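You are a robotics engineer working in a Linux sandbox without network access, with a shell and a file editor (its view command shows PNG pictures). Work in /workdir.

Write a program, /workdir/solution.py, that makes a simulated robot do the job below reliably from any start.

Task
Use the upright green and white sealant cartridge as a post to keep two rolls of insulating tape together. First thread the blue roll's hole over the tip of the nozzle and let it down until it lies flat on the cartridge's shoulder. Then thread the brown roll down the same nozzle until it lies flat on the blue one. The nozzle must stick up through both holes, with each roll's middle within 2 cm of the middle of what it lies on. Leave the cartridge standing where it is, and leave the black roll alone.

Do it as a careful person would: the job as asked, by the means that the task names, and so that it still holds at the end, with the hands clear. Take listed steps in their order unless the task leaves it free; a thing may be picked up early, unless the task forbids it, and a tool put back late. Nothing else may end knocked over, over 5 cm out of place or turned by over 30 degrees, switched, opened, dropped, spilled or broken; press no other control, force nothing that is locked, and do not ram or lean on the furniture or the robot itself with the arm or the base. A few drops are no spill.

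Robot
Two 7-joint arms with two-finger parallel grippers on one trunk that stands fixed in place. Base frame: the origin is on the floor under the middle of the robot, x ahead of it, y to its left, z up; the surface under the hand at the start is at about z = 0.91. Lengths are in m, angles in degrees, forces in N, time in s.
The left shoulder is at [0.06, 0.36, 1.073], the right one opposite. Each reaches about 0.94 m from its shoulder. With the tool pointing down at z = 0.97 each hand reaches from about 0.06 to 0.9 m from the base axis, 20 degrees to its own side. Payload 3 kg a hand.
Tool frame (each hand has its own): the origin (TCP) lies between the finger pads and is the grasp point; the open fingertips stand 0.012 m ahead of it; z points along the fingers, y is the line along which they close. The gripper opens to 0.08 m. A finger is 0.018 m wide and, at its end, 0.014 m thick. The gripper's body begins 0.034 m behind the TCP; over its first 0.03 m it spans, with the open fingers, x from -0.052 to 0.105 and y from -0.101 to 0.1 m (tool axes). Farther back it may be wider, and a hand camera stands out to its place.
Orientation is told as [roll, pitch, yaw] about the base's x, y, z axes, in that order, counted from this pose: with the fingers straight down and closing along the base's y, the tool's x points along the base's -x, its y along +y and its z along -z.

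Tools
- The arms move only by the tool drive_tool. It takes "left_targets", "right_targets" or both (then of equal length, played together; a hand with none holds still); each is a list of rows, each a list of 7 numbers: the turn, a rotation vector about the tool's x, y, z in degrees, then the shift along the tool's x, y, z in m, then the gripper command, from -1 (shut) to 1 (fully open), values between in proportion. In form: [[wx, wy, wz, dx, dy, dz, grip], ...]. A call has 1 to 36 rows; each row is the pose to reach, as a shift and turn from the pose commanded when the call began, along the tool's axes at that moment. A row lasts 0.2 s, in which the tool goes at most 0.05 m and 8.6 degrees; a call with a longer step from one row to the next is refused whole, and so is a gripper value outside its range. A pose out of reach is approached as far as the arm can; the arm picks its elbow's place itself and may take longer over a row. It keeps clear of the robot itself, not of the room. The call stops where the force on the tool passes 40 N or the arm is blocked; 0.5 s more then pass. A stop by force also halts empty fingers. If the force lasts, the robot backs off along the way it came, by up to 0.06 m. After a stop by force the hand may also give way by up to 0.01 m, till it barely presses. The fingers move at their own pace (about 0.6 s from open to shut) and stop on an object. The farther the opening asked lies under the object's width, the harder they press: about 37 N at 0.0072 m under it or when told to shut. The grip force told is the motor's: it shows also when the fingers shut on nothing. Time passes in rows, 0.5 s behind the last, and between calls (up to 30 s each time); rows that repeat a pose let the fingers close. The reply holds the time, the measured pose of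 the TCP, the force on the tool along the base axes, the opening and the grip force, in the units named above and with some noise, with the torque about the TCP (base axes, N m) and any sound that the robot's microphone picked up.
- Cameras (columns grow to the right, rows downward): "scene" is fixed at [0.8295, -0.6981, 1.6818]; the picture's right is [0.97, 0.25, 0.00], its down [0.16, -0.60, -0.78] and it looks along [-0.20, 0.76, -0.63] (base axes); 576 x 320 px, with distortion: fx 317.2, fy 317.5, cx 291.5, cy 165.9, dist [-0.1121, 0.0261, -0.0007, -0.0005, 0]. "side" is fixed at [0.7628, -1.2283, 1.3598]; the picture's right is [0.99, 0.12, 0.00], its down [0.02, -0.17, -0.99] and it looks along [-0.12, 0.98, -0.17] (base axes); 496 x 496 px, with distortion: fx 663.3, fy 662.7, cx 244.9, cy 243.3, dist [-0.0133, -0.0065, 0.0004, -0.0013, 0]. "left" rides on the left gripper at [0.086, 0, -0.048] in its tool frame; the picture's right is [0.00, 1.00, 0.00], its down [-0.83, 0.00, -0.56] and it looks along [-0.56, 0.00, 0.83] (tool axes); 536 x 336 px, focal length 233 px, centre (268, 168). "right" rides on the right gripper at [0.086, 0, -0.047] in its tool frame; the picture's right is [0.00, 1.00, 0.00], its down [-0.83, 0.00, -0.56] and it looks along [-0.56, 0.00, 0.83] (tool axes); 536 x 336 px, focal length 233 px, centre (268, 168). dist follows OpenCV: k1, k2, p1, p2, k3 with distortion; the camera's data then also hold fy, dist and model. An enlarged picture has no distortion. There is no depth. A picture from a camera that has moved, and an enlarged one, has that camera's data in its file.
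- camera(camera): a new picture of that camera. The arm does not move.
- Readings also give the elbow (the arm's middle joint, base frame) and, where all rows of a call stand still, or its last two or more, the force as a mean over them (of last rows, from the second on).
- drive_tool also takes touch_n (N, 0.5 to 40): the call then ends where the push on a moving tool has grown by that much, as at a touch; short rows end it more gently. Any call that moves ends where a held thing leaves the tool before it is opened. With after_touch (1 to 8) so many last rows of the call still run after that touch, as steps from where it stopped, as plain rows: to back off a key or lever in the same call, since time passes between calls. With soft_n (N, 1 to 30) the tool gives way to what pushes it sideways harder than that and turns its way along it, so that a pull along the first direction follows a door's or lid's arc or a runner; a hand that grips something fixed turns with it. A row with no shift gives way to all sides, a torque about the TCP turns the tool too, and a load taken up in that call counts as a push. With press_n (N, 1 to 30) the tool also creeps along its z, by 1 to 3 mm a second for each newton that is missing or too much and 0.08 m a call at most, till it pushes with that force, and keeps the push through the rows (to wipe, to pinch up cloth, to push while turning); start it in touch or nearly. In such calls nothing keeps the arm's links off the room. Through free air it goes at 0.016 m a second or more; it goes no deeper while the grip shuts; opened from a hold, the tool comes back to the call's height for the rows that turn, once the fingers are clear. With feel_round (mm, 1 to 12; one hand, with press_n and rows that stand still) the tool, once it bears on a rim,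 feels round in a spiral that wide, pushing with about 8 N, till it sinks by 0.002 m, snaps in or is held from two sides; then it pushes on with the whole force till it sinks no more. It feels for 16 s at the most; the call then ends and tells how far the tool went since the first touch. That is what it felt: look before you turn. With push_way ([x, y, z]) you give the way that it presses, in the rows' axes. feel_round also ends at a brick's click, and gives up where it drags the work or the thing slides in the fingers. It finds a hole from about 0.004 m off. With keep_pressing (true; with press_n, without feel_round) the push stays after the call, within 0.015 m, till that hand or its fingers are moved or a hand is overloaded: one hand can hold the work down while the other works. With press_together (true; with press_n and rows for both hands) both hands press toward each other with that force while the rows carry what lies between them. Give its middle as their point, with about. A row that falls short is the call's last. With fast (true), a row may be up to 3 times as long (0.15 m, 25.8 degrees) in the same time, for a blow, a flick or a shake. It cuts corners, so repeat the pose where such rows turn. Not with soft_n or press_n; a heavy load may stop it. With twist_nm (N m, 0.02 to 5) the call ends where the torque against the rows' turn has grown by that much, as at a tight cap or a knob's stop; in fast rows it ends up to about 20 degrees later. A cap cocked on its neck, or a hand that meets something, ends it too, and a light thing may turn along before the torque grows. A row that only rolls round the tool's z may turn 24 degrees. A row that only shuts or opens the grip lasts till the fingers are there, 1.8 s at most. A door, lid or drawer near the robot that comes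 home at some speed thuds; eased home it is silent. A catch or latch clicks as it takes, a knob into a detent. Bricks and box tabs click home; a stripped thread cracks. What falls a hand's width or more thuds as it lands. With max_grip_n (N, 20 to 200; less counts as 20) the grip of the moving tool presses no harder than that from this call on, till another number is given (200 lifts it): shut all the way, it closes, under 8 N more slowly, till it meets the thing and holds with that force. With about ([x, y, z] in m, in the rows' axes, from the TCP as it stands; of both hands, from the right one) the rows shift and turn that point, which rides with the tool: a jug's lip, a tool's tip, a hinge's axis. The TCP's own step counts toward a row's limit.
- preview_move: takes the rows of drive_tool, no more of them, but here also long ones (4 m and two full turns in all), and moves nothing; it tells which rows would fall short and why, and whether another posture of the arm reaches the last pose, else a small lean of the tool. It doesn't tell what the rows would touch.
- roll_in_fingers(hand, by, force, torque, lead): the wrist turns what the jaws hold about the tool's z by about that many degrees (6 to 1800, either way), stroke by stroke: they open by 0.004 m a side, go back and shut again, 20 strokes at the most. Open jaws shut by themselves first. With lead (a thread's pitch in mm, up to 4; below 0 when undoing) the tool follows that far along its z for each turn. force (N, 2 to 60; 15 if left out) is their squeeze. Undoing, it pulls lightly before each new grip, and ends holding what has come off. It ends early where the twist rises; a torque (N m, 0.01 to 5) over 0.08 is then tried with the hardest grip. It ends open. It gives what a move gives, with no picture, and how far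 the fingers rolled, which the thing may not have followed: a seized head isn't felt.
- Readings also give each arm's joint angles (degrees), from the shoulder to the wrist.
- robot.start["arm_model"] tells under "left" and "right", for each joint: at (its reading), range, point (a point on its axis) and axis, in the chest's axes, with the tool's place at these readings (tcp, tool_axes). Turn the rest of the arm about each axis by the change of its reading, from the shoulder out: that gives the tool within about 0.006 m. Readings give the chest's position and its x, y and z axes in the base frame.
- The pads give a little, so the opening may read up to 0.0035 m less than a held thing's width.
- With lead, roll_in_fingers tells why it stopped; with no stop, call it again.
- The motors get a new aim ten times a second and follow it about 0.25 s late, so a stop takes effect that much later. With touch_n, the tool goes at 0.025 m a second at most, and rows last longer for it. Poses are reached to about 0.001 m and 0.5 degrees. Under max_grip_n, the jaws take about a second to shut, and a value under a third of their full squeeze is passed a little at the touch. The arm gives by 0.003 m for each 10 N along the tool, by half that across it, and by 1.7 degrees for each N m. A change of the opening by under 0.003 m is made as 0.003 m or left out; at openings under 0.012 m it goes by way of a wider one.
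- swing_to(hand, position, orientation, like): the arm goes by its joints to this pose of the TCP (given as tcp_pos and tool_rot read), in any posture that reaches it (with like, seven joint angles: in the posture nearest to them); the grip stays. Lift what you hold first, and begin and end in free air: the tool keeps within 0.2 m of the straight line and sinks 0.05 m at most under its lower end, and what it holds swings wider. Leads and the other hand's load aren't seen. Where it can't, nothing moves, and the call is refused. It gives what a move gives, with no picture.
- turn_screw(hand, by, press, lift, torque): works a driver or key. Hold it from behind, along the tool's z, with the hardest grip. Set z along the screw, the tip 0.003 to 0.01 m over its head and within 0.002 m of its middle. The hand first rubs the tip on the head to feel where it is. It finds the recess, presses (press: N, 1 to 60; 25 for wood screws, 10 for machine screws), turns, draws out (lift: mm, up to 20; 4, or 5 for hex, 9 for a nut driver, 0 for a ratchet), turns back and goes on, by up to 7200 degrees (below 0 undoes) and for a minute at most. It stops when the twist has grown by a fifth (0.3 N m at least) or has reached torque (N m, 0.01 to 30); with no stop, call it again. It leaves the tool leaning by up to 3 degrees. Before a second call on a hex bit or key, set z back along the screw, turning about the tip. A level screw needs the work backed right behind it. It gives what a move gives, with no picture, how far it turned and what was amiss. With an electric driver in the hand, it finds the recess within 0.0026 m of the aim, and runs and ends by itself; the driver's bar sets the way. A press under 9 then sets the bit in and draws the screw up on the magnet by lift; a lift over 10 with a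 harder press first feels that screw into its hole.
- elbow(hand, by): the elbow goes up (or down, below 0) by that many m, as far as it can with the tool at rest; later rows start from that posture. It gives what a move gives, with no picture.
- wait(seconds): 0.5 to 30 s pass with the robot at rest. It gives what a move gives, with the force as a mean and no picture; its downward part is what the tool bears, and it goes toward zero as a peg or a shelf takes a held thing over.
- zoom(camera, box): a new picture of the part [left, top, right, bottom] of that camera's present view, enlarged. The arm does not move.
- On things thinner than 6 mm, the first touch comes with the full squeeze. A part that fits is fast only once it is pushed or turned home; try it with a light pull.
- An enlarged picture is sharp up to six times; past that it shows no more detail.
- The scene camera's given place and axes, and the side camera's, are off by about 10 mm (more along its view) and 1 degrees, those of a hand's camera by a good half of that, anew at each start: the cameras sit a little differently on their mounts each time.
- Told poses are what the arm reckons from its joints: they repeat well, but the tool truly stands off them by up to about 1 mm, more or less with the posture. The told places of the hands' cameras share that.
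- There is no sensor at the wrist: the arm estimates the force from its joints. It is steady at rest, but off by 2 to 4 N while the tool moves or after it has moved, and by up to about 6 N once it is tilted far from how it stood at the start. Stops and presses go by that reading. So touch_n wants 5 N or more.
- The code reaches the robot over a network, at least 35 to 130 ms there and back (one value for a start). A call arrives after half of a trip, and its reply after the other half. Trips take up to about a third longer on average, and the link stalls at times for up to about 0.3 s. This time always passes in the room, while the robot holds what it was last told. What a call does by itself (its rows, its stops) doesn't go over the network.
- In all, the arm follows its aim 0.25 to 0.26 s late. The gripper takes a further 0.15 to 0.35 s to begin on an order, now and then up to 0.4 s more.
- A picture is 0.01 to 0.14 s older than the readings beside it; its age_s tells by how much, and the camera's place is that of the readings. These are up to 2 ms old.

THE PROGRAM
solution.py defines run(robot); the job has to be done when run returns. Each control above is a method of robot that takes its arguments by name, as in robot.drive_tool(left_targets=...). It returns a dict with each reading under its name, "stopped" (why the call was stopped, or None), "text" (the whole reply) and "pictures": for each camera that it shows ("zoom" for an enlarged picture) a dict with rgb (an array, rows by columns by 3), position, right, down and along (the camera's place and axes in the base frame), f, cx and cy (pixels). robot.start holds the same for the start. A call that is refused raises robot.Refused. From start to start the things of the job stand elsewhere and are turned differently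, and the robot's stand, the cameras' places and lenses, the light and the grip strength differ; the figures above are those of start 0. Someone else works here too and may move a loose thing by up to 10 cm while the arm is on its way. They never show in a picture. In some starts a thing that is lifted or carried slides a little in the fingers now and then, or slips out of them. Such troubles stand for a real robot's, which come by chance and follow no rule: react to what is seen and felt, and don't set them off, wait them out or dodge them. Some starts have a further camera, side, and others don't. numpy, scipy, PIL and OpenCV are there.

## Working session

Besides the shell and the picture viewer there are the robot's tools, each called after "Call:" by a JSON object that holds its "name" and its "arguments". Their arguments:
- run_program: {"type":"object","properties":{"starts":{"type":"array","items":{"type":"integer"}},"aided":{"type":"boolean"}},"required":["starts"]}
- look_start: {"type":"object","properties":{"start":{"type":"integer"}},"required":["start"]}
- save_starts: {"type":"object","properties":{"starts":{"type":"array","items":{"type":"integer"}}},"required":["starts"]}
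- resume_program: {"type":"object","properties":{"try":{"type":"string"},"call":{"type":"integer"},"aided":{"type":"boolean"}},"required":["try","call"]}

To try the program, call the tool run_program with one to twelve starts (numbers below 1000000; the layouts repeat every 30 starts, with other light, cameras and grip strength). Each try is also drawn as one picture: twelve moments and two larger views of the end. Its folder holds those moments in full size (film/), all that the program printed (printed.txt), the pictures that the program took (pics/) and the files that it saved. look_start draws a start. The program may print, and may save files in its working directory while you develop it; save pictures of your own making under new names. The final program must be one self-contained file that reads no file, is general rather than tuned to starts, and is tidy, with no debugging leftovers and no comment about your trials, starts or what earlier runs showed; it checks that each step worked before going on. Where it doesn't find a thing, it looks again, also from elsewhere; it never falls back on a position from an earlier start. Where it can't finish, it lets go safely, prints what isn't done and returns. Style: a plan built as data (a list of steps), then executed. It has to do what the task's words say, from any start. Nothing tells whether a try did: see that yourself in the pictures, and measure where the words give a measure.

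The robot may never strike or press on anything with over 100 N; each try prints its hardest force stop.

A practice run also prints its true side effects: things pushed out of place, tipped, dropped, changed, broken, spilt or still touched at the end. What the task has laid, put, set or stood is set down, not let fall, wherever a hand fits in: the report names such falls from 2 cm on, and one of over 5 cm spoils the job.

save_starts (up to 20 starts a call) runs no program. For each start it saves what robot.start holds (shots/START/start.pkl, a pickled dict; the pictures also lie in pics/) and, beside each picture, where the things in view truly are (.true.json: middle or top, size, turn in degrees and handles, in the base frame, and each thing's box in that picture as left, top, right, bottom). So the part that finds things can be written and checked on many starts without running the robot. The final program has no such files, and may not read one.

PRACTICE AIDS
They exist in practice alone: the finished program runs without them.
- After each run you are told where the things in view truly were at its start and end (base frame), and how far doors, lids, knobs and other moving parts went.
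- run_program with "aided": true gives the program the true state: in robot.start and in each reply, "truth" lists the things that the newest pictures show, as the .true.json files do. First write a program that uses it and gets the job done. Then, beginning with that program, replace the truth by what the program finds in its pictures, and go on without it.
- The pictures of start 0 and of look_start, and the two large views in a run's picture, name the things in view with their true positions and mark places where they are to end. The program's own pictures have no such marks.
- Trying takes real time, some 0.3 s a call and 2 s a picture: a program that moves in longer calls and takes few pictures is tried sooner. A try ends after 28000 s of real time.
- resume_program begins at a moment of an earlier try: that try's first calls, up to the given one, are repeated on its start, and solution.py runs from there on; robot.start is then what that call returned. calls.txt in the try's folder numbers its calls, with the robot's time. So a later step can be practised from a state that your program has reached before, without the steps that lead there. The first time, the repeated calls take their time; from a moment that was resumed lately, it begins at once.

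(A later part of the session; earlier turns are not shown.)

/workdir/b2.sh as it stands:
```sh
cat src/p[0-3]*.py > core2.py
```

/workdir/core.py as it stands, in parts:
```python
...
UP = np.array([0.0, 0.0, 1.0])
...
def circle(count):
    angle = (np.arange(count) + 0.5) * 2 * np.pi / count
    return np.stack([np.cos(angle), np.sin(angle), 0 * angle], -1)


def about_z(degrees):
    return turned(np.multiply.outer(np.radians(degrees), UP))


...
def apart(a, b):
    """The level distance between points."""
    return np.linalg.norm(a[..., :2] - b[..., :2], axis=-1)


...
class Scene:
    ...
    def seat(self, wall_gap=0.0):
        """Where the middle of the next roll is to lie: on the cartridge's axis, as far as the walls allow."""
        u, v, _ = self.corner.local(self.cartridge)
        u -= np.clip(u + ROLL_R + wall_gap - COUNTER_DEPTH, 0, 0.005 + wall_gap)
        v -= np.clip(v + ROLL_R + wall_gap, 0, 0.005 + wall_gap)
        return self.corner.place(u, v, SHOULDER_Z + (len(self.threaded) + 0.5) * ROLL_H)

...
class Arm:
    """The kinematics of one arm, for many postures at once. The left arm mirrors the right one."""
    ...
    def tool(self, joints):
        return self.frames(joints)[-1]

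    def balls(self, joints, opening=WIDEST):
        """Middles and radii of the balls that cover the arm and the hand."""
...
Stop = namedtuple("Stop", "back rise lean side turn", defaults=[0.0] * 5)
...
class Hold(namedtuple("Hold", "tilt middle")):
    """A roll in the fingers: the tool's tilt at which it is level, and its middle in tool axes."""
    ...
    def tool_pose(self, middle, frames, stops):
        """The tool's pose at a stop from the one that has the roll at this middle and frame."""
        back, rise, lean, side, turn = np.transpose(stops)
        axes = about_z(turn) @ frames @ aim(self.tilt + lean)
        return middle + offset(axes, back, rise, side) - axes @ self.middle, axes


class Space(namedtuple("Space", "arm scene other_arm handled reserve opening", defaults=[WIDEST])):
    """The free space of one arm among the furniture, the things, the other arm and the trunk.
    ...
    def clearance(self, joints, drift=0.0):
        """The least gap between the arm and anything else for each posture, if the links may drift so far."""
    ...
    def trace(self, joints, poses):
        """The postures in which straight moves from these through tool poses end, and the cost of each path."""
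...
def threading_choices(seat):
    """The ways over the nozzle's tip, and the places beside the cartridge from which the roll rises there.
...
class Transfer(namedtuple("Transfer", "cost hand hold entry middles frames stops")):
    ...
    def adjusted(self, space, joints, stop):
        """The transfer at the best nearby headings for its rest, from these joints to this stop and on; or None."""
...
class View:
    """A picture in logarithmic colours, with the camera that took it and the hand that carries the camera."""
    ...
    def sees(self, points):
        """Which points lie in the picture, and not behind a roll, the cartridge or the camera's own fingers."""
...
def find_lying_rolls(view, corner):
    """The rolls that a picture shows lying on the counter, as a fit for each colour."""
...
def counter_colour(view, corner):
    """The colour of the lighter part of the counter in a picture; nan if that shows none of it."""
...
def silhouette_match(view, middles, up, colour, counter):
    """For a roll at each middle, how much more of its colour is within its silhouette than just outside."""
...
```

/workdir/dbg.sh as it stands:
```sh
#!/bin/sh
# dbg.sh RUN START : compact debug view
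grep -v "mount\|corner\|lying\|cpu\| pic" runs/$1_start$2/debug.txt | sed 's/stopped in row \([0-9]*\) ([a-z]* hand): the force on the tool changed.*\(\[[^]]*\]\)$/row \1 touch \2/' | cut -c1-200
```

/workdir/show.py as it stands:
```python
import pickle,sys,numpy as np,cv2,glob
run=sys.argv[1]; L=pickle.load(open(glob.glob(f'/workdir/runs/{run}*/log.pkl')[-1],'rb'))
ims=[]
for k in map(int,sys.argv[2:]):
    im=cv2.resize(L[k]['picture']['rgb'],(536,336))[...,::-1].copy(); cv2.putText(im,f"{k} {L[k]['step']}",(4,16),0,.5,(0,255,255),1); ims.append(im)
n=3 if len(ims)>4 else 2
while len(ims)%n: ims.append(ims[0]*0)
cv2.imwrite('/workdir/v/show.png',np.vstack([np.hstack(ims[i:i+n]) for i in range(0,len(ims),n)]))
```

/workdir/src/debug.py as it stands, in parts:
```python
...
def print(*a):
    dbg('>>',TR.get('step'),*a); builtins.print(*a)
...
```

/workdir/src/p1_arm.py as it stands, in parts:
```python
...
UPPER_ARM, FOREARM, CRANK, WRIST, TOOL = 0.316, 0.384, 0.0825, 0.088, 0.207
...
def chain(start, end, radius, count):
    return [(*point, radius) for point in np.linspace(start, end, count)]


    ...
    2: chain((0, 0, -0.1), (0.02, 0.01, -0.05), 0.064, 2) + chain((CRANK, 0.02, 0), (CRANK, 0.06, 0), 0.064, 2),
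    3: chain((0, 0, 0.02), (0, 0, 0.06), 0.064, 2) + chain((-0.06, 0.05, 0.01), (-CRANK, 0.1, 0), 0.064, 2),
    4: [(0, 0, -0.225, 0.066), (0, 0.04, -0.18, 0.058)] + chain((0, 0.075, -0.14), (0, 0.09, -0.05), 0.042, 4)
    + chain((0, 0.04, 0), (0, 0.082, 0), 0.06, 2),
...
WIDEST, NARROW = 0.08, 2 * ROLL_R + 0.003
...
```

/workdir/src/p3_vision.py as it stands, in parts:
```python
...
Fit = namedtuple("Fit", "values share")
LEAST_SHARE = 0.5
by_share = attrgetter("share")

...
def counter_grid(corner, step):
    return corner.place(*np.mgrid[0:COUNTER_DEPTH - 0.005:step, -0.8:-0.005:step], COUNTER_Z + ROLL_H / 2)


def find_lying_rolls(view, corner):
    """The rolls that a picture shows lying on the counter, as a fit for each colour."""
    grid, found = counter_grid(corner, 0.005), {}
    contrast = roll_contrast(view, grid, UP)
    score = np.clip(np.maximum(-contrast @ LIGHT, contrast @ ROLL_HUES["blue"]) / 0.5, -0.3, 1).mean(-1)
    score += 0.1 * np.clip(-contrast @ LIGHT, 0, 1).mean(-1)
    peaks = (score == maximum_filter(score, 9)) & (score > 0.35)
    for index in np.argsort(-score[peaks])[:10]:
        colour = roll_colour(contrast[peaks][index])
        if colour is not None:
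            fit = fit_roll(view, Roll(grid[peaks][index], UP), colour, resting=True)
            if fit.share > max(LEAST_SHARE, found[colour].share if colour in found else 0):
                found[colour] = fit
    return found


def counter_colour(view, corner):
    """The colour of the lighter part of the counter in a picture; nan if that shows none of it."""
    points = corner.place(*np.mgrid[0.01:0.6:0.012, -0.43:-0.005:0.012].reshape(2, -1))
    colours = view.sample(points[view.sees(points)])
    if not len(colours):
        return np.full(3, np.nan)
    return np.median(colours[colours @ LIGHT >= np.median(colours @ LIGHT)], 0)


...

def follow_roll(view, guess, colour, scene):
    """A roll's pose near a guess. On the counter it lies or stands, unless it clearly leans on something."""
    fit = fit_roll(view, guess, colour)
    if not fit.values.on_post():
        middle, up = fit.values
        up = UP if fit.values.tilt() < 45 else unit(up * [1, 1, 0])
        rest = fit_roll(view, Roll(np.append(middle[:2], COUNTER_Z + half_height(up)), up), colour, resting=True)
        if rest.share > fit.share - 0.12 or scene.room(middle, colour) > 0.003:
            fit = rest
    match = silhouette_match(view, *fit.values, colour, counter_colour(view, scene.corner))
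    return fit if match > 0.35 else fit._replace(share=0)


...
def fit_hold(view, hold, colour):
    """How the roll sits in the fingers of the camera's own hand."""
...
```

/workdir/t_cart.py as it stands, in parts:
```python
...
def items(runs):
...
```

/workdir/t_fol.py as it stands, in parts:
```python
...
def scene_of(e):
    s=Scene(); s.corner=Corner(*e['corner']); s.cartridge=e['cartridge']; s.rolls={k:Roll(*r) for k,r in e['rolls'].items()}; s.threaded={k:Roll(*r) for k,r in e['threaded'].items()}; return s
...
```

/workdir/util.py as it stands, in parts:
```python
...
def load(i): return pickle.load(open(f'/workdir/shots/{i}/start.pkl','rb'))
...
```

```bash
cd /workdir && for k in 18 20 22 27 49; do echo == $k; ./dbg.sh 022 $k | cut -c1-150; done
```

```text
== 18
     cart 0.92 [ 6.  -2.9]
     cart 0.76 [8.9 6.4]
     cart 0.70 [-8.5 -6.3]
PLAN r52 cost 16.3 25>30 post n=9 foot [  9.  -18.2] lean 0 entry [  25.7   11.1    0.5  112.2  -11.7    4.8 -167.7]
   drift [  25.7   11.1    0.5  112.2  -11.7    4.8 -167.7] [-6.2  0.1  6.1 -0.1 -4.4  0.1  3.3]
     roll blue [-1.8 -2.6  0.5] 0/0
     cart 0.73 [-1.2  0.1]
     roll blue [-0.8 -1.4  0.5] 0/0
     cart 0.75 [-1.9  0. ]
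     roll blue [-0.4 -0.5  0.5] 0/0
  grip 0.056 t=23.6 w 66.9 F 27.8 z 925.3 [ 2.1 -1.   2.3] [ 2.1 -1.2  1.8] gap 15.6
     HOLD 0.89 [ 2.5  0.1 -5.5] 50.7 err [-0.2  0.2  0.1] 1/1
     HOLD 0.94 [ 2.4  0.1 -5.4] 50.9 err [-0.3  0.2  0.4] 0/1
     cart 0.54 [-0.7 -0. ]
     HOLD 0.80 [ 2.5  0.1 -5.5] 50.5 err [ 0.  -0.4  0.4] 0/1
     nozzle 0.82 [-0.8 -0.8]
     HOLD 0.93 [ 2.4  0.1 -5.2] 50.2 err [ 0.2 -0.3  0.2] 1/1
  grip 0.080 t=38.3 w 80.1 F 0.1 z 1142.4 [2.6 0.2 4.7] [ 2.8 -0.2  2.9] gap 14.6
     roll blue [-0.9 -1.1 -1.6] 1/1
     cart 0.59 [-1.5 -1.3]
ACCEPT? blue [-1.1 -0.2 -1.6] tilt 0.6
PLAN r52 cost 29.8 -30>2 post n=9 foot [  9.  -20.1] lean 0 entry [-46.7  15.4  66.3 107.5 -74.3  48.9 -91.2]
     search brown 0.00 [-14.   19.7  25.1] 67/0
     roll brown unseen
     cart 0.63 [-1.8  1. ]
>> approach Setback: the way on is not clear
PLAN r52 cost 30.4 -68>2 post n=9 foot [  9.  -20.1] lean 0 entry [-10.5  44.6  49.8  62.1 -83.8  95.1 -81. ]
     search brown 0.00 [-1.5  2.3  0.5] 0/0
     roll brown unseen
     search brown 0.00 [-12.8  12.8  25. ] 90/0
     roll brown unseen
>> approach Setback: the brown roll is not where it was
  grip 0.080 t=93.6 w 80.1 F 0.0 z 1005.5 [4.4 0.8 3.4] [4.2 0.8 3.1] gap 9.9
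     search brown 0.00 [  7.6 -10.3  25. ] 90/0
     roll brown unseen
     search brown 0.98 [17.8  4.   0.5] 0/0
     roll brown [17.8  4.   0.5] 0/0
PLAN r52 cost 12.6 -53>-2 post n=9 foot [  9.  -20.1] lean 0 entry [ 20.4   4.6  21.5 107.4 -54.5  80.6 -69.8]
     roll brown [-2.2  2.8  0.5] 0/0
     cart 0.64 [-3.4  2.5]
     roll brown [-0.2  1.4  0.5] 0/0
     roll brown [-0.1  0.2  0.5] 0/0
     cart 0.64 [8.3 6.2]
  grip 0.056 t=110.1 w 66.6 F 28.5 z 925.2 [3.  0.5 2.4] [3.2 0.5 2.3] gap 22.6
     HOLD 0.91 [ 2.6  0.1 -5. ] 51.3 err [ 0.3 -0.1  0.8] 1/0
     HOLD 0.82 [ 2.5  0.  -5.1] 51.4 err [-0.3  0.2  0.4] 0/1
     cart 0.48 [-0.3  0.4]
     HOLD 0.86 [ 2.6  0.  -5.1] 51.2 err [-0.2 -0.1  0.8] 0/0
     nozzle 1.00 [-0.7 -0.5]
     HOLD 0.91 [ 2.6  0.  -5.1] 51.0 err [ 0.2 -0.2  0.5] 0/1
  grip 0.080 t=124.2 w 79.5 F 0.0 z 1161.0 [ 3.1 -0.3  4.1] [ 1.8 -0.6  2.7] gap 18.1
     roll brown [-1.4  0.1 -1.6] 1/1
     cart 0.66 [18.3 -1.3]
ACCEPT? brown [-1.7 -0.5 -1.6] tilt 0.9
>> inspect Done: both rolls lie on the cartridge, with the nozzle through their holes.
== 20
     cart 0.81 [-2.3  3.1]
     cart 0.77 [-3.4  4.5]
     cart 0.68 [-12.4   1.1]
PLAN r52 cost 15.3 -40>-7 post n=9 foot [  9.  -18.2] lean 0 entry [ 30.7   1.6  43.  109.5 -47.4  94.7 -59. ]
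   drift [ 30.7   1.6  43.  109.5 -47.4  94.7 -59. ] [ 6.   0.1 -6.  -0.1  0.   0.3  0. ]
     roll blue [-0.4 -1.2  0.5] 0/0
>> approach Setback: the way on is not clear
PLAN r52 cost 14.8 -40>-7 post n=9 foot [  9.  -18.2] lean 0 entry [ 53.6   0.8  19.3 110.1 -46.9  93.9 -59.5]
   drift [ 53.6   0.8  19.3 110.1 -46.9  93.9 -59.5] [-11.4   0.3  11.5  -0.2  -0.2   0.4   0.3]
     roll blue [-0.5 -1.3  0.5] 0/0
     roll blue [-0.3 -0.1  0.5] 0/0
     roll blue [-0.2  0.2  0.5] 0/0
     cart 0.67 [-3.5  4.5]
  grip 0.056 t=38.1 w 66.2 F 38.9 z 926.0 [-1.  -1.7  1.3] [-0.9 -1.6  1.3] gap 23.1
     HOLD 0.89 [ 2.7  0.1 -6.4] 50.9 err [ 0.3 -0.2 -0.1] 1/1
     HOLD 0.88 [ 2.6  0.1 -6.1] 49.7 err [ 0.1 -0.2  0.4] 2/1
     cart 0.63 [-0.3  0.9]
     HOLD 0.79 [ 2.7  0.  -6.3] 50.8 err [ 0.5  0.7 -0.1] 1/3
     nozzle 0.90 [ 0.3 -0.6]
     HOLD 0.93 [ 2.7  0.  -6.3] 51.1 err [0.3 0.2 0.5] 0/1
  grip 0.080 t=54.0 w 80.0 F 0.1 z 1142.9 [1.  0.1 4.1] [0.2 0.  1.8] gap 15.4
     roll blue [ 0.6  0.3 -1.2] 1/1
     cart 0.74 [ 1.1 -1.5]
ACCEPT? blue [ 0.3 -1.1 -1.2] tilt 0.8
PLAN r52 cost 13.4 -45>-5 post n=9 foot [  9.  -20.1] lean 0 entry [ 12.2 -14.2  41.9 124.2 -42.9  79.  -69. ]
     roll brown [-1.1 -1.5  0.5] 0/0
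     cart 0.63 [-1.6 -1.2]
     roll brown [ 0.2 -0.1  0.5] 0/0
     roll brown [-0.   0.2  0.5] 0/0
     cart 0.51 [-3.1  4.6]
  grip 0.056 t=70.6 w 66.9 F 39.3 z 925.7 [-0.7 -2.1  1.7] [-0.9 -1.7  1.6] gap 22.9
     HOLD 0.88 [ 2.3  0.2 -5.8] 51.0 err [-0.3 -0.1  0.5] 1/1
     HOLD 0.92 [ 2.4  0.1 -5.9] 50.2 err [-0.2  0.2  0.8] 1/0
     cart 0.64 [-0.   0.9]
     HOLD 0.77 [ 2.4  0.1 -6. ] 50.7 err [-0.   0.1 -0.4] 0/1
     nozzle 0.95 [ 0.3 -0.3]
     HOLD 0.93 [ 2.3  0.1 -6. ] 50.3 err [0.2 0.2 0.5] 0/1
  grip 0.080 t=85.0 w 79.8 F 0.0 z 1161.4 [ 0.1 -0.1  2.9] [ 0.  -0.2  2.8] gap 16.9
     roll brown [-0.1  0.  -0.7] 1/1
     cart 0.64 [22.3 -2.4]
ACCEPT? brown [ 0.6 -0.6 -0.7] tilt 0.8
>> inspect Done: both rolls lie on the cartridge, with the nozzle through their holes.
== 22
     cart 0.77 [ -4.8 -10.5]
     cart 0.56 [-0.9  3.5]
     cart 0.77 [-10.8  42.4]
PLAN l52 cost 25.1 78>78 post n=9 foot [  9.  -18.2] lean 9 entry [ 38.4  28.4 -11.6  74.  -44.3  93.9 -71.8]
   drift [ 27.1   4.6  -4.   84.2 -26.2 102.9 -28.4] [-8.1 -0.1  8.6  0.1 -0.5  0.1  0.5]
     roll blue [ 0.6 -0.8  0.5] 0/0
     cart 0.74 [-1.8  0. ]
     roll blue [ 0.4 -0.3  0.5] 0/0
     cart 0.52 [-0.2  0.9]
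     roll blue [ 0.3 -0.5  0.5] 0/0
     cart 0.79 [-0.7 -1.2]
  grip 0.056 t=22.6 w 67.0 F 27.2 z 925.4 [-3.9  0.3 -1.1] [-3.5  0.5 -1.4] gap 22.4
     HOLD 0.82 [ 3.1  0.2 -5.9] 51.1 err [0.1 0.3 0. ] 1/0
     HOLD 0.86 [ 3.1  0.1 -5.9] 51.1 err [ 0.4 -0.5  0.8] 0/1
     cart 0.55 [-0.3  0.4]
     HOLD 0.79 [ 3.1 -0.  -6.1] 50.2 err [0.5 0.3 0. ] 10/9
     nozzle 0.98 [ 0.7 -0.8]
     HOLD 0.86 [ 3.1  0.1 -6.1] 50.7 err [ 0.3 -0.6  0.5] 1/2
  grip 0.080 t=36.8 w 79.9 F 0.0 z 1143.4 [-4.2  1.1  2.1] [-5.   0.7  0.3] gap 13.6
     roll blue [ 0.8 -0.4  1.2] 6/7
     cart 0.40 [1.3 1.3]
ACCEPT? blue [ 1.1 -8.6  1.2] tilt 5.6
>> inspect Setback: the blue roll does not lie flat and centred on its seat
PLAN l52 cost 13.0 70>78 post n=7 foot [0.  1.2] lean 0 entry [ 40.8  37.5 -32.   59.  -38.   85.4 -94.2]
     roll blue [ 0.9 -0.7  1.1] 6/7
     cart 0.44 [1.5 0.7]
     roll blue [ 0.5  0.1 -0.1] 8/7
     roll blue [ 0.8  0.4 -0.2] 8/7
     cart 0.62 [-2.9  7.1]
  grip 0.056 t=50.2 w 67.3 F 26.8 z 1141.8 [-5.8  1.8  0.8] [-5.9  1.9  0.8] gap 14.3
     HOLD 0.85 [ 3.1  0.1 -6.2] 51.8 err [0.5 0.7 0.3] 8/6
     HOLD 0.85 [ 2.7  0.2 -6.4] 52.5 err [ 0.6 -0.8  1.1] 1/3
  grip 0.080 t=55.6 w 79.9 F 0.1 z 1143.4 [-4.5  1.2  2.1] [-4.3  1.5  0.3] gap 14.5
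     roll blue [ 0.5 -1.1  0.3] 1/2
     cart 0.59 [1.5 0.7]
ACCEPT? blue [-0.2 -3.3  0.3] tilt 0.8
PLAN l0 cost 6.6 63>48 RELAY [62.   7.9 92. ] n=7 foot [0.  3.5] lean 0 entry [ 40.4  17.6 -13.7  82.1   4.1  80.8 -90.9]
     roll brown [ 0.3 -0.7  0.5] 0/0
     roll brown [ 0.2 -0.   0.5] 0/0
     roll brown [-0.   0.2  0.5] 0/0
     cart 0.81 [0.7 4. ]
  grip 0.056 t=80.9 w 67.0 F 26.7 z 923.3 [-0.1  0.5 -0.7] [ 0.   0.3 -0.6] gap 20.0
     HOLD 0.84 [-0.5  0.1 -3.1] 0.7 err [-0.5  0.2  0.6] 1/1
     HOLD 0.63 [-0.9 -0.  -3.5] 0.5 err [ 0.1 -0.5  0.3] 0/1
  grip 0.080 t=87.5 w 79.6 F 0.0 z 923.1 [-0.4 -0.4  2.1] [ 0.9 -1.1  2.8] gap 19.1
     roll brown [ 0.5 -0.   0.5] 0/0
PLAN l52 cost 18.4 70>75 post n=9 foot [  9.  -20.1] lean 0 entry [ 69.4  26.2 -34.5  81.6 -35.   92.8 -70.8]
     roll brown [ 1.8 -0.6  0.5] 0/0
     cart 0.40 [0.1 2. ]
     roll brown [ 0.6 -0.9  0.5] 0/0
     roll brown [ 0.2 -0.   0.5] 0/0
     cart 0.81 [-2.3  3.9]
  grip 0.056 t=103.4 w 66.6 F 26.9 z 925.1 [-3.8  0.5  0.8] [-3.7  0.5  0.9] gap 13.5
     HOLD 0.80 [ 2.5  0.1 -4.8] 51.8 err [ 0.2 -0.6  1.1] 0/1
     HOLD 0.86 [ 2.4 -0.  -4.8] 51.3 err [-0.1  0.1  1. ] 1/0
     cart 0.50 [-0.2  0.5]
     HOLD 0.74 [ 2.5  0.  -4.9] 50.9 err [0.  0.8 0.2] 0/0
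     nozzle 0.65 [-0.1 -0.7]
     HOLD 0.88 [ 2.5  0.  -4.6] 50.6 err [-0.2 -0.4  0.5] 1/0
  grip 0.080 t=118.7 w 79.6 F 0.1 z 1161.1 [-2.2  1.3 -0.3] [-2.7  2.  -1.6] gap 11.6
     roll brown [-0.  -0.2  0.3] 1/1
     cart 0.46 [1.5 0.8]
ACCEPT? brown [ 0.2 -4.7  0.3] tilt 1.2
>> inspect Done: both rolls lie on the cartridge, with the nozzle through their holes.
== 27
     cart 0.81 [ 3.9 -0.2]
     cart 0.59 [-0.4  6.6]
     cart 0.74 [ 1.8 21.9]
PLAN l-14 cost 12.4 -108>-108 RELAY [70.7 12.9 92. ] n=7 foot [0.  3.5] lean 0 entry [ 47.5  40.3 -43.3  55.9  12.4  91.   85. ]
   drift [21.7 -1.1  9.7 68.7  0.5 96.8 46.2] [-7.8 -0.   7.7  0.1  0.2 -0.2 -0.2]
     roll blue [-0.5 -0.2  0.5] 0/0
     roll blue [ 0.1 -0.3  0.5] 0/0
     roll blue [ 0.3 -0.4  0.5] 0/0
     cart 0.74 [-0.4  6.7]
  grip 0.056 t=49.2 w 67.0 F 40.1 z 924.8 [-0.4  0.3  1.1] [-0.3  0.6  1.2] gap 18.0
     HOLD 0.68 [-0.6 -0.3 -5.1] -14.2 err [ 0.4 -0.5 -0.1] 0/0
     HOLD 0.76 [-0.8 -0.3 -5.1] -14.1 err [0.8 0.4 0.2] 0/0
  grip 0.080 t=55.3 w 79.9 F 0.1 z 924.9 [-1.1 -0.5  0.1] [-0.9 -0.7 -0.3] gap 13.6
     roll blue [ 0.  -0.2  0.5] 0/0
PLAN l52 cost 17.3 28>15 post n=9 foot [  9.  -18.2] lean 0 entry [ 21.4  -0.   14.7 115.2 -59.9  54.7 -83.8]
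   drift [ 21.4  -0.   14.7 115.2 -59.9  54.7 -83.8] [ 9.2 -0.1 -9.2  0.   0.   0.  -0.2]
     roll blue [ 2.8 -2.6  0.5] 0/0
     cart 0.46 [ 2.2 -2.7]
     roll blue [ 1.2 -0.6  0.5] 0/0
     cart 0.65 [ 1.  -1.5]
     roll blue [ 0.7 -0.2  0.5] 0/0
  grip 0.056 t=77.9 w 66.8 F 39.4 z 924.9 [-1.7 -0.6  1.9] [-1.8 -0.8  2. ] gap 18.6
     HOLD 0.88 [ 2.5  0.2 -5.5] 51.4 err [ 0.7  0.3 -0.5] 1/0
     HOLD 0.95 [  2.2  -0.1 -14. ] 50.8 err [ 0.5 -0.3  0.1] 1/0
     cart 0.75 [ 0.2 -0.1]
     HOLD 0.82 [  2.   -0.  -14.8] 51.0 err [ 1.1  0.3 -0.2] 0/1
     nozzle 0.92 [ 1.2 -1.2]
     HOLD 0.94 [  1.9   0.  -14.7] 51.3 err [ 0.3 -0.5 -0.1] 0/0
  grip 0.080 t=92.2 w 79.9 F 0.1 z 1150.3 [1.6 1.9 2.1] [1.4 2.3 2. ] gap 17.5
     roll blue [ 1.5 -1.7 -1.4] 1/0
     cart 0.62 [ 3.3 -1.8]
ACCEPT? blue [ 1.3 -0.5 -1.4] tilt 0.9
PLAN l52 cost 14.3 -20>30 post n=9 foot [  9.  -20.1] lean 0 entry [  22.7   10.8   17.2  107.2  -57.7   20.7 -114.2]
     roll brown [-0.1 -2.9  0.5] 0/0
     cart 0.60 [-0.1 -1.2]
     roll brown [ 0.3 -0.8  0.5] 0/0
     cart 0.54 [-1.  -1.5]
     roll brown [ 0.4 -0.5  0.5] 0/0
  grip 0.056 t=109.9 w 66.6 F 39.9 z 924.8 [-0.8  0.6  0.9] [-0.7  0.4  1.3] gap 22.2
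     HOLD 0.84 [ 2.1  0.3 -5.8] 51.4 err [ 0.9  0.3 -0.7] 0/0
     HOLD 0.85 [ 2.1  0.1 -5.7] 51.6 err [ 0.3 -0.  -0.2] 0/0
     cart 0.61 [0.1 0.2]
     HOLD 0.80 [ 2.8  0.1 -6. ] 52.7 err [-0.3 -0.1 -0.3] 1/1
     nozzle 1.00 [ 0.9 -1. ]
     HOLD 0.83 [ 2.8  0.1 -5.9] 53.0 err [ 0.6 -0.   0.4] 0/0
  grip 0.080 t=123.9 w 79.9 F 0.0 z 1160.9 [-1.1  0.5  2.7] [-0.6  0.9  1.8] gap 18.9
     roll brown [ 2.1 -0.4 -1.2] 1/0
     cart 0.60 [ 3.6 -0.9]
ACCEPT? brown [ 1.3 -0.4 -1.2] tilt 0.7
>> inspect Done: both rolls lie on the cartridge, with the nozzle through their holes.
== 49
     cart 0.76 [ 0.7 -0.7]
     cart 0.70 [-1.  -6.2]
     cart 0.75 [-6.6  3.6]
PLAN r-33 cost 39.4 -72>-102 RELAY [79.5  7.9 92. ] n=7 foot [0.  3.5] lean 0 entry [ 41.6  54.5 -36.7  50.   62.5  77.5 -84.2]
     roll blue [ 0.7 -0.4  0.5] 0/0
     roll blue [ 0.1 -0.5  0.5] 0/0
     roll blue [-0.1  0.   0.5] 0/0
     cart 0.75 [-1.  -6.2]
  grip 0.056 t=50.3 w 66.8 F 25.1 z 925.7 [ 1.1 -0.6 -0.3] [ 1.1 -0.7 -0.3] gap 3.6
     HOLD 0.52 [-0.6 -1.5 -6.5] -33.1 err [-1.1 -0.3  0.1] 0/0
     HOLD 0.55 [-0.6 -1.5 -6.4] -33.0 err [-1.  -0.1  0.1] 0/0
  grip 0.080 t=57.7 w 79.8 F 0.0 z 926.3 [ 0.8  0.1 -0.6] [ 0.6  0.1 -0.2] gap 3.4
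     roll blue [-0.6 -1.1  0.5] 0/0
PLAN r56 cost 20.6 90>110 post n=9 foot [  9.  -18.2] lean 0 entry [ 2.8 44.3 21.3 55.  41.4 69.3 95.6]
   drift [ 0.4 41.3 -1.9 20.3 44.5 52.1 11.6] [-1.2 -5.3  4.7  9.3 -2.1 -3.6 -2.5]
     roll blue [-2.1  0.1  0.5] 0/0
     roll blue [-0.3 -0.1  0.5] 0/0
     roll blue [ 0.5 -0.2  0.5] 0/0
     cart 0.13 [-0.6 -6.3]
  grip 0.056 t=83.2 w 66.8 F 25.1 z 929.5 [ 1.6 -0.9 -1.1] [ 1.8 -1.  -0.9] gap 11.3
     HOLD 0.94 [  2.4  -0.7 -10.6] 55.0 err [ 0.4  0.4 -1.5] 1/0
     HOLD 0.92 [  2.3  -0.6 -10.6] 54.8 err [ 0.8  0.4 -0.7] 1/1
     cart 0.77 [ 1.8 -0.2]
     HOLD 0.92 [  2.5  -0.6 -12.6] 55.1 err [ 0.9 -0.5 -0.2] 0/2
     nozzle 0.92 [-0.4 -0.8]
     HOLD 0.88 [  2.6  -0.6 -12.4] 55.6 err [ 0.5  0.2 -0.2] 0/1
  grip 0.080 t=99.5 w 79.8 F 0.0 z 1148.1 [ 1.1 -0.7  1.1] [ 0.7 -1.1 -0.3] gap 18.8
     roll blue [-0.3  0.4 -0.5] 1/1
     cart 0.73 [-3.2 -0. ]
ACCEPT? blue [-0.9  0.2 -0.5] tilt 0.6
PLAN l52 cost 11.9 38>28 post n=9 foot [  9. -20.] lean 0 entry [ 19.6  14.5  55.   99.6 -58.5  97.6 -60.5]
     roll brown [-1.8 -1.   0.5] 0/0
     cart 0.69 [-0.9 -0.6]
     roll brown [-0.5 -0.2  0.5] 0/0
     cart 0.70 [-0.8 -0.4]
     roll brown [-0.2 -0.2  0.5] 0/0
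     cart 0.80 [-1.3 -0.2]
  grip 0.056 t=135.5 w 66.5 F 25.4 z 926.2 [ 1.3 -0.2 -0.1] [ 1.5 -0.2 -0.1] gap 22.9
     HOLD 0.95 [ 2.1  0.  -6.5] 51.4 err [ 0.4  0.2 -0.4] 0/0
     HOLD 0.85 [ 2.1 -0.1 -6.8] 51.1 err [-0.4  1.2 -0.7] 1/1
     cart 0.75 [-0.5 -0.4]
     HOLD 0.89 [ 1.9  0.  -6.9] 51.2 err [ 0.6  0.5 -0.7] 0/2
     nozzle 1.00 [0.  0.3]
     HOLD 0.90 [ 1.9 -0.  -6.8] 51.2 err [ 0.1 -0.2  0.2] 0/1
  grip 0.080 t=148.8 w 80.1 F 0.1 z 1162.2 [0.4 1.  1.2] [0.7 1.  1. ] gap 18.0
     roll brown [-0.2  0.  -1.1] 1/0
     cart 0.73 [-0.8  0.6]
ACCEPT? brown [-1.2 -0.3 -1.1] tilt 0.6
>> inspect Done: both rolls lie on the cartridge, with the nozzle through their holes.
```

```bash
cd /workdir && grep -n "lying\|pic\|PLAN\|corner" runs/022_start18/debug.txt | cut -c1-150 | head -50; head -30 runs/022_start20/debug.txt | cut -c1-150
```

```text
1: pic0 scene survey t=0.0
3: pic1 right survey t=0.0
5: pic2 left survey t=0.0
6:     corner 0.82 [796.   77.  -45.6] gaps [404.1  76.5]
7:     corner 0.70 [799.1  85.4 -44.3] gaps [402.2  89. ]
9:     lying black 0.82 @[ 832.1 -308.1  919.5] 0 brown 1.00 [ 2.9 -2.9  0.5] 0/0 blue 0.92 [ 5.3 -2.8  0.5] 0/0
11:     lying black 1.00 @[ 838.6 -301.9  919.5] 0 brown 1.00 [7.8 1.6 0.5] 0/0 blue 0.99 [9.9 4.3 0.5] 0/0
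13:PLAN r52 cost 16.3 25>30 post n=9 foot [  9.  -18.2] lean 0 entry [  25.7   11.1    0.5  112.2  -11.7    4.8 -167.7]
16: pic3 right approach t=15.7
19:     corner 0.73 [792.8  73.9 -45.6] gaps [416.3  68.6]
20:     lying brown 1.00 [-0.7 -4.4  0.5] 0/0 blue 0.96 [-1.8 -2.6  0.5] 0/0
22: pic4 right approach t=18.2
25:     corner 1.00 [793.5  74.6 -45.5] gaps [416.9  70.5]
26:     lying blue 0.97 [-0.8 -1.4  0.5] 0/0
28: pic5 right approach t=19.8
30:     corner 1.00 [793.9  74.9 -45.4] gaps [417.1  71.4]
31:     lying blue 0.94 [-0.4 -0.5  0.5] 0/0
33: pic6 right carry t=24.9
35: pic7 right thread t=26.9
38:     corner 0.95 [792.4  73.5 -45.2] gaps [416.4  69.2]
39: pic8 right thread t=31.0
42: pic9 right set_down t=35.4
46: pic10 right inspect t=41.4
49:     lying black 0.99 [-2.4 -3.4  0.5] 0/0
51:PLAN r52 cost 29.8 -30>2 post n=9 foot [  9.  -20.1] lean 0 entry [-46.7  15.4  66.3 107.5 -74.3  48.9 -91.2]
53: pic11 right approach t=62.0
57:     lying black 0.93 [-2.8  0.8  0.5] 0/0
59:PLAN r52 cost 30.4 -68>2 post n=9 foot [  9.  -20.1] lean 0 entry [-10.5  44.6  49.8  62.1 -83.8  95.1 -81. ]
61: pic12 right approach t=89.3
64:     lying black 1.00 [-1.5  2.3  0.5] 0/0
65: pic13 right approach t=92.1
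68:     lying black 0.99 [-0.5  0.9  0.5] 0/0
71: pic14 right find t=97.0
74:     lying black 0.94 [-2.   2.6  0.5] 0/0
75: pic15 scene find t=97.0
78:PLAN r52 cost 12.6 -53>-2 post n=9 foot [  9.  -20.1] lean 0 entry [ 20.4   4.6  21.5 107.4 -54.5  80.6 -69.8]
79: pic16 right approach t=102.1
82:     lying black 1.00 [-4.9  4.2  0.5] 0/0 brown 0.90 [-2.3  2.8  0.5] 0/0
83: pic17 right approach t=104.6
85:     lying brown 0.96 [-0.2  1.4  0.5] 0/0
86: pic18 right approach t=106.2
88:     lying brown 1.00 [-0.1  0.2  0.5] 0/0
89: pic19 scene approach t=106.2
92: pic20 right carry t=111.4
94: pic21 right thread t=114.1
97:     corner 0.94 [793.3  74.3 -45.2] gaps [415.9  71. ]
98: pic22 right thread t=118.2
101: pic23 right set_down t=121.5
104: pic24 right inspect t=127.2
107:     lying black 0.99 [-3.6 -1.2  0.5] 0/0
 pic0 scene survey t=0.0
     mount 1.00 [-4.   1.5 -6.3  2.6]
 pic1 right survey t=0.0
     mount 1.00 [-1.5 -1.4 -4.1  1.6]
 pic2 left survey t=0.0
     corner 0.60 [394.  212.5  -0. ] gaps [140.8 284.1]
     corner 0.88 [389.3 217.1   0.4] gaps [138.  291.9]
     cart 0.81 [-2.3  3.1]
     lying black 0.85 @[766.8 -77.2 919.5] 0 brown 0.97 [0.  1.6 0.5] 0/0 blue 0.98 [-0.5  0.9  0.5] 0/0
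     cart 0.77 [-3.4  4.5]
     lying black 0.99 @[766.8 -76.4 919.5] 0 brown 0.96 [-1.4  1.9  0.5] 0/0 blue 0.97 [-2.2  1.7  0.5] 0/0
     cart 0.68 [-12.4   1.1]
PLAN r52 cost 15.3 -40>-7 post n=9 foot [  9.  -18.2] lean 0 entry [ 30.7   1.6  43.  109.5 -47.4  94.7 -59. ]
   cpu choose 4.9
   drift [ 30.7   1.6  43.  109.5 -47.4  94.7 -59. ] [ 6.   0.1 -6.  -0.1  0.   0.3  0. ]
     mount 0.85 [-3.8  1.7 -6.4  3. ]
 pic3 right approach t=21.7
     roll blue [-0.4 -1.2  0.5] 0/0
     lying black 1.00 @[769.3 -80.5 919.5] 0 brown 1.00 [ 0.1 -1.4  0.5] 0/0 blue 0.95 [-0.4 -1.2  0.5] 0/0
>> approach Setback: the way on is not clear
PLAN r52 cost 14.8 -40>-7 post n=9 foot [  9.  -18.2] lean 0 entry [ 53.6   0.8  19.3 110.1 -46.9  93.9 -59.5]
   cpu choose 5.6
   drift [ 53.6   0.8  19.3 110.1 -46.9  93.9 -59.5] [-11.4   0.3  11.5  -0.2  -0.2   0.4   0.3]
     mount 0.84 [-3.8  1.8 -6.4  2.3]
 pic4 right approach t=30.2
     roll blue [-0.5 -1.3  0.5] 0/0
     lying black 1.00 @[768.6 -80.4 919.5] 0 brown 1.00 [-0.1 -1.3  0.5] 0/0 blue 0.97 [-0.5 -1.3  0.5] 0/0
     mount 0.86 [-3.8  1.7 -6.4  4.2]
 pic5 right approach t=32.6
     roll blue [-0.3 -0.1  0.5] 0/0
```

```bash
cd /workdir && export OMP_NUM_THREADS=1 && python3 - <<'E'
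from t_fol import *
np.set_printoptions(precision=3)
L=pickle.load(open('runs/022_start18/log.pkl','rb'))
for k in (3,10,11,12,13,15,16,17):
    e=L[k]; print(k,{n:r[0] for n,r in e['rolls'].items()},[t['centre'] for t in e['truth']], e['tool'] and e['tool'][0])
L=pickle.load(open('runs/022_start20/log.pkl','rb'))
e=L[3]; s=scene_of(e); sp=Space(Arm('right'),s,Arm('left').balls(e['joints']['left']),'blue',False)
print(np.degrees(e['joints']['left']),sp.clearance(e['joints']['right']),sp._replace(other_arm=None).clearance(e['joints']['right']),Arm('left').tool(e['joints']['left'])[0])
E
python3 show.py 022_start18 10 11 12 13 15 16
```

```text
3 {'black': array([ 0.839, -0.302,  0.92 ]), 'brown': array([ 0.638, -0.184,  0.92 ]), 'blue': array([0.797, 0.015, 0.92 ])} [[0.787, 0.011, 0.919], [0.877, -0.109, 1.051], [0.63, -0.186, 0.919], [0.828, -0.303, 0.919]] [ 0.704 -0.028  1.166]
10 {'black': array([ 0.839, -0.302,  0.92 ]), 'brown': array([ 0.827, -0.307,  0.92 ]), 'blue': array([ 0.876, -0.109,  1.137])} [[0.876, -0.109, 1.136], [0.877, -0.109, 1.051], [0.63, -0.186, 0.919], [0.828, -0.303, 0.919]] [ 0.761 -0.175  1.219]
11 {'black': array([ 0.826, -0.306,  0.92 ]), 'brown': array([ 0.827, -0.307,  0.92 ])} [[0.876, -0.109, 1.136], [0.877, -0.109, 1.051], [0.63, -0.186, 0.919], [0.828, -0.303, 0.919]] [ 0.739 -0.256  1.165]
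12 {'black': array([ 0.825, -0.302,  0.919]), 'brown': array([ 0.827, -0.307,  0.92 ])} [[0.876, -0.109, 1.136], [0.877, -0.109, 1.051], [0.63, -0.186, 0.919], [0.828, -0.303, 0.919]] [ 0.819 -0.286  1.165]
13 {'black': array([ 0.827, -0.301,  0.92 ]), 'brown': array([ 0.827, -0.307,  0.92 ])} [[0.876, -0.109, 1.136], [0.877, -0.109, 1.051], [0.63, -0.186, 0.919], [0.828, -0.303, 0.919]] [ 0.822 -0.296  1.006]
15 {'black': array([ 0.826, -0.3  ,  0.919])} [[0.876, -0.109, 1.136], [0.877, -0.109, 1.051], [0.63, -0.186, 0.919], [0.828, -0.303, 0.919]] None
16 {'black': array([ 0.826, -0.3  ,  0.919]), 'brown': array([ 0.648, -0.182,  0.92 ])} [[0.876, -0.109, 1.136], [0.877, -0.109, 1.051], [0.63, -0.186, 0.919], [0.828, -0.303, 0.919]] [ 0.585 -0.101  1.165]
17 {'black': array([ 0.823, -0.299,  0.92 ]), 'brown': array([ 0.628, -0.183,  0.919])} [[0.876, -0.109, 1.136], [0.877, -0.109, 1.051], [0.63, -0.186, 0.919], [0.828, -0.303, 0.919]] [ 0.602 -0.148  1.006]
[-87.3 -35.   -1.4 110.   -1.2  99.9  39.7] -0.021031161219225915 0.03514411045834938 [[0.061 0.702 1.36 ]]
```

View /workdir/v/show.png

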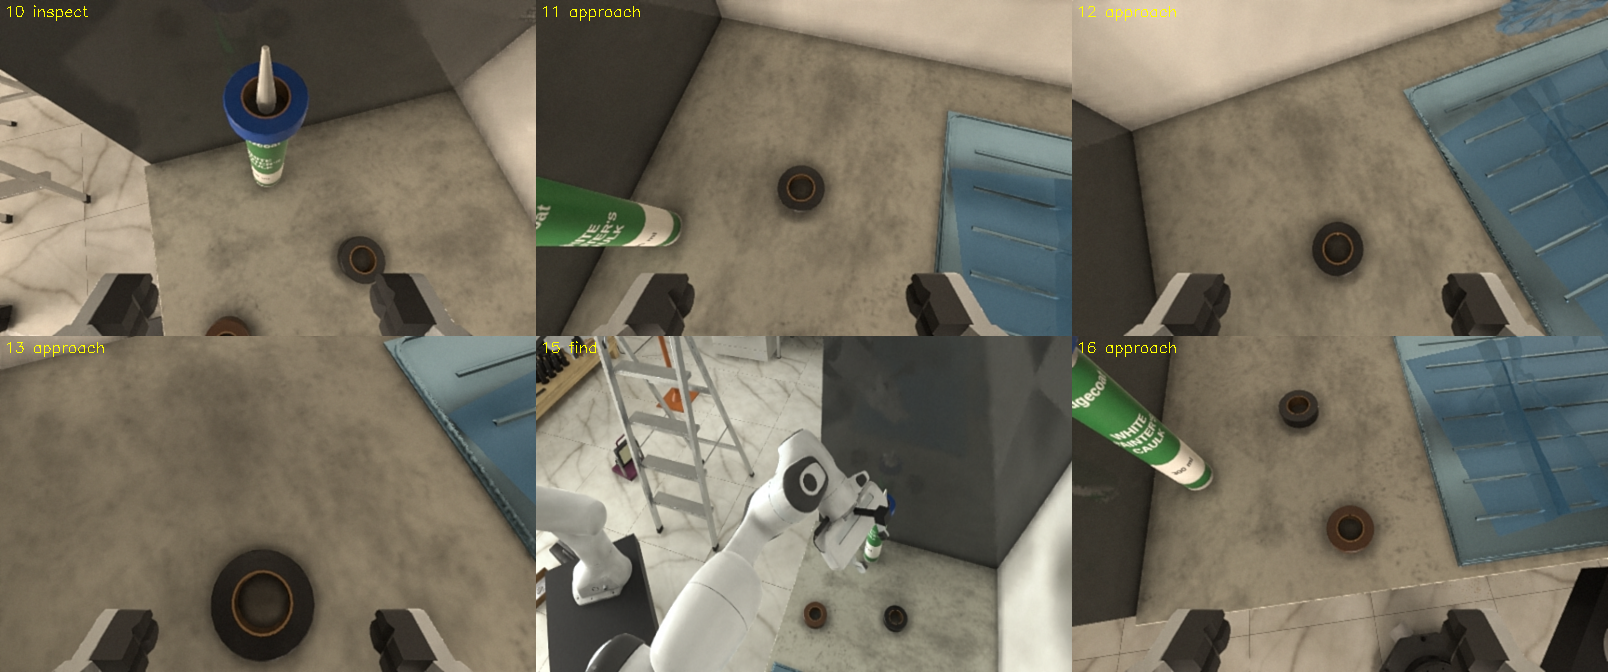

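```bash
cd /workdir && export OMP_NUM_THREADS=1
cat > t_ly.py <<'E'
from t_fol import *
rows=[]
for d in sorted(sum((glob.glob('runs/%s_*'%a) for a in sys.argv[1:]),[])):
    L=pickle.load(open(d+'/log.pkl','rb'))
    first=[e for e in L if len(e['rolls'])==3]
    if not first: continue
    black=first[0]['rolls']['black'][0]
    for k,e in enumerate(L[:26]):
        if e['tool'] and not e['held'] and e['corner'] is not None:
            s=scene_of(e); v=View(e['picture'],e['tool'],e['mount']); v.screening_rolls=list(s.threaded.values()); v.cartridge=s.cartridge
            cc=counter_colour(v,s.corner)
            for c,f in find_lying_rolls(v,s.corner).items():
                isb=apart(f.values.middle,black)<.03
                m=[silhouette_match(v,*f.values,n,cc) for n in('blue','brown')]
                seen=v.sees(f.values.middle+.0265*circle(12)+.009*UP).mean()
                rows.append((c,isb,m,seen,f.share,d[5:],k))
                if (c=='black')!=isb: print('WRONG',rows[-1])
pickle.dump(rows,open('ly.pkl','wb'))
np.set_printoptions(precision=2)
for c,i in(('blue',0),('brown',1)):
    print(c,'own',np.percentile([r[2][i] for r in rows if r[0]==c and not r[1]],[0,1,5,20,50]),'on black',np.percentile([r[2][i] for r in rows if r[1]],[50,95,99,100]))
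E
timeout 570 python3 t_ly.py 022 021 020
```

```text
WRONG ('brown', np.True_, [np.float64(0.0), np.float64(0.0)], np.float64(1.0), 1.0, '020_start11', 12)
WRONG ('black', np.False_, [np.float64(0.0), np.float64(0.6666666666666666)], np.float64(0.4166666666666667), 1.0, '020_start13', 3)
WRONG ('brown', np.True_, [np.float64(0.0), np.float64(0.0)], np.float64(1.0), 1.0, '020_start6', 22)
WRONG ('brown', np.True_, [np.float64(0.0), np.float64(0.29328887727525504)], np.float64(1.0), 0.9791666666666666, '022_start66', 14)
blue own [0.2  0.35 0.83 1.   1.  ] on black [0.   0.   0.   0.14]
brown own [0.58 0.8  0.99 1.   1.  ] on black [0.   0.   0.3  0.33]
```

```bash
cd /workdir && export OMP_NUM_THREADS=1 && python3 - <<'E'
p='src/p3_vision.py'; s=open(p).read()
s=s.replace('''LEAST_SHARE = 0.5
''','''LEAST_SHARE, LEAST_MATCH = 0.5, {"blue": 0.25, "brown": 0.45}
''')
a=s.index('def find_lying_rolls'); b=s.index('def counter_colour')
fl=s[a:b]; s=s[:a]+s[b:]
fl=fl.replace('''    grid, found = counter_grid(corner, 0.005), {}
''','''    grid, counter, found = counter_grid(corner, 0.005), counter_colour(view, corner), {}
''').replace('''            if fit.share > max(LEAST_SHARE, found[colour].share if colour in found else 0):
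                found[colour] = fit
''','''            shown = next((name for name in LEAST_MATCH if has_colour(view, fit.values, name, counter)), "black")
            if shown == colour and fit.share > (found[colour].share if colour in found else LEAST_SHARE):
                found[colour] = fit
''')
s=s.replace('def follow_roll(','''def has_colour(view, roll, colour, counter):
    return silhouette_match(view, *roll, colour, counter) > LEAST_MATCH[colour]


'''+fl+'def follow_roll(')
s=s.replace('''    match = silhouette_match(view, *fit.values, colour, counter_colour(view, scene.corner))
    return fit if match > 0.35 else fit._replace(share=0)
''','''    return fit if has_colour(view, fit.values, colour, counter_colour(view, scene.corner)) else fit._replace(share=0)
''')
open(p,'w').write(s)
p='src/p1_arm.py'; s=open(p).read()
s=s.replace('''    3: chain((0, 0, 0.02), (0, 0, 0.06), 0.064, 2) + chain((-0.06, 0.05, 0.01), (-CRANK, 0.1, 0), 0.064, 2),
''','''    3: [(0, 0, 0.02, 0.064), (-0.06, 0.05, 0.01, 0.064)] + chain((0, 0, 0.06), (-CRANK, 0.1, 0), 0.062, 4),
''')
open(p,'w').write(s)
E
sh b2.sh; python3 t_fol.py 020 021 022 | head -36; cat > t_28.py <<'E'
from t_fol import *
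L=pickle.load(open('runs/022_start28/log.pkl','rb'))
for k,e in enumerate(L):
    if e['step']=='carry' and e['subject']=='brown':
        s=scene_of(e); v=View(e['picture'],e['tool'],e['mount']); hold=fit_hold(v,Hold(*e['hold']),'brown').values
        sp=Space(Arm('left'),s,None,'brown',False,NARROW); seat=s.seat(); tops,feet=threading_choices(seat); H=np.arange(-36,6,3)
        print(k,hold.tilt)
        for _,top in tops[1:]:
            J=np.tile(e['joints']['left'],(len(H),1)); out=[]
            for st in [feet[0][1][0],*top,Stop()]:
                J,c=sp.trace(J,[hold.tool_pose(seat,about_z(H),st)]); out.append((np.isfinite(c).sum(),np.degrees(J[:,3]).max().round(1)))
            print('  ',top[0].lean,[(int(a),float(b)) for a,b in out])
E
python3 t_28.py
```

```text
476

-0.17 0.02 0.00 020_start6 4 approach blue
-0.15 0.07 0.00 021_start18 52 inspect brown
-0.05 0.04 0.00 021_start18 34 inspect brown
0.00 0.07 0.00 021_start18 54 approach brown
0.00 0.03 0.00 021_start19 7 approach blue
0.00 0.93 0.00 022_start18 11 approach brown
0.00 1.00 0.00 022_start18 12 approach brown
0.00 1.00 0.00 022_start18 13 approach brown
0.00 0.11 0.00 022_start18 16 approach brown
0.00 0.00 0.00 022_start36 3 approach blue

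0.00 0.00 0.00 022_start36 3 approach blue
0.03 0.00 0.00 022_start66 3 approach blue
0.17 0.00 0.00 022_start66 11 approach blue
0.17 0.00 0.00 022_start66 27 approach blue
0.23 0.00 0.00 022_start79 9 inspect blue
-0.17 0.02 0.00 020_start6 4 approach blue
0.00 0.02 0.00 022_start36 5 approach blue
0.00 0.03 0.00 021_start19 7 approach blue
-0.05 0.04 0.00 021_start18 34 inspect brown
0.00 0.07 0.00 021_start18 54 approach brown

0.98 0.97 0.25 022_start27 25 inspect brown
0.96 0.91 0.22 020_start6 21 inspect blue
0.80 0.96 0.22 020_start6 30 inspect brown
1.00 0.92 0.21 022_start49 19 approach brown
0.95 0.92 0.14 021_start16 18 inspect blue
1.00 0.91 0.13 022_start79 21 approach brown
1.00 0.96 0.13 020_start5 11 approach brown
1.00 0.99 0.09 022_start29 11 approach brown
1.00 0.96 0.07 021_start22 32 approach brown
0.79 0.95 0.05 021_start21 20 inspect brown
14 54.572241758370446
   9 [(8, 88.1), (8, 79.2), (5, 42.1), (0, 46.2)]
   17 [(8, 88.1), (8, 82.4), (9, 50.3), (0, 38.7)]
   22 [(8, 88.1), (8, 83.3), (9, 53.3), (0, 37.1)]
23 54.42370574300478
   9 [(8, 88.1), (8, 79.1), (5, 43.0), (0, 67.5)]
   17 [(8, 88.1), (8, 82.4), (9, 50.4), (0, 39.4)]
   22 [(8, 88.1), (8, 83.3), (8, 53.6), (0, 37.2)]
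31 54.07458305747099
   9 [(9, 88.4), (9, 79.4), (5, 41.0), (0, 41.6)]
   17 [(9, 88.4), (9, 82.7), (10, 50.8), (0, 40.2)]
   22 [(9, 88.4), (9, 83.6), (10, 53.8), (0, 38.3)]
35 54.34374636707244
   9 [(9, 88.4), (9, 79.4), (5, 41.1), (0, 46.9)]
   17 [(9, 88.4), (9, 82.7), (10, 50.6), (0, 38.5)]
   22 [(9, 88.4), (9, 83.5), (10, 53.5), (0, 36.2)]
39 54.342390933387485
   9 [(7, 87.8), (7, 78.8), (5, 45.0), (0, 36.8)]
   17 [(7, 87.8), (7, 82.1), (8, 50.3), (0, 56.4)]
   22 [(7, 87.8), (7, 83.2), (8, 53.5), (0, 36.3)]
43 55.082450347493
   9 [(5, 85.4), (5, 77.2), (3, 49.6), (0, 80.0)]
   17 [(5, 85.4), (5, 79.7), (6, 48.4), (0, 63.1)]
   22 [(5, 85.4), (5, 81.0), (5, 51.5), (0, 42.5)]
```

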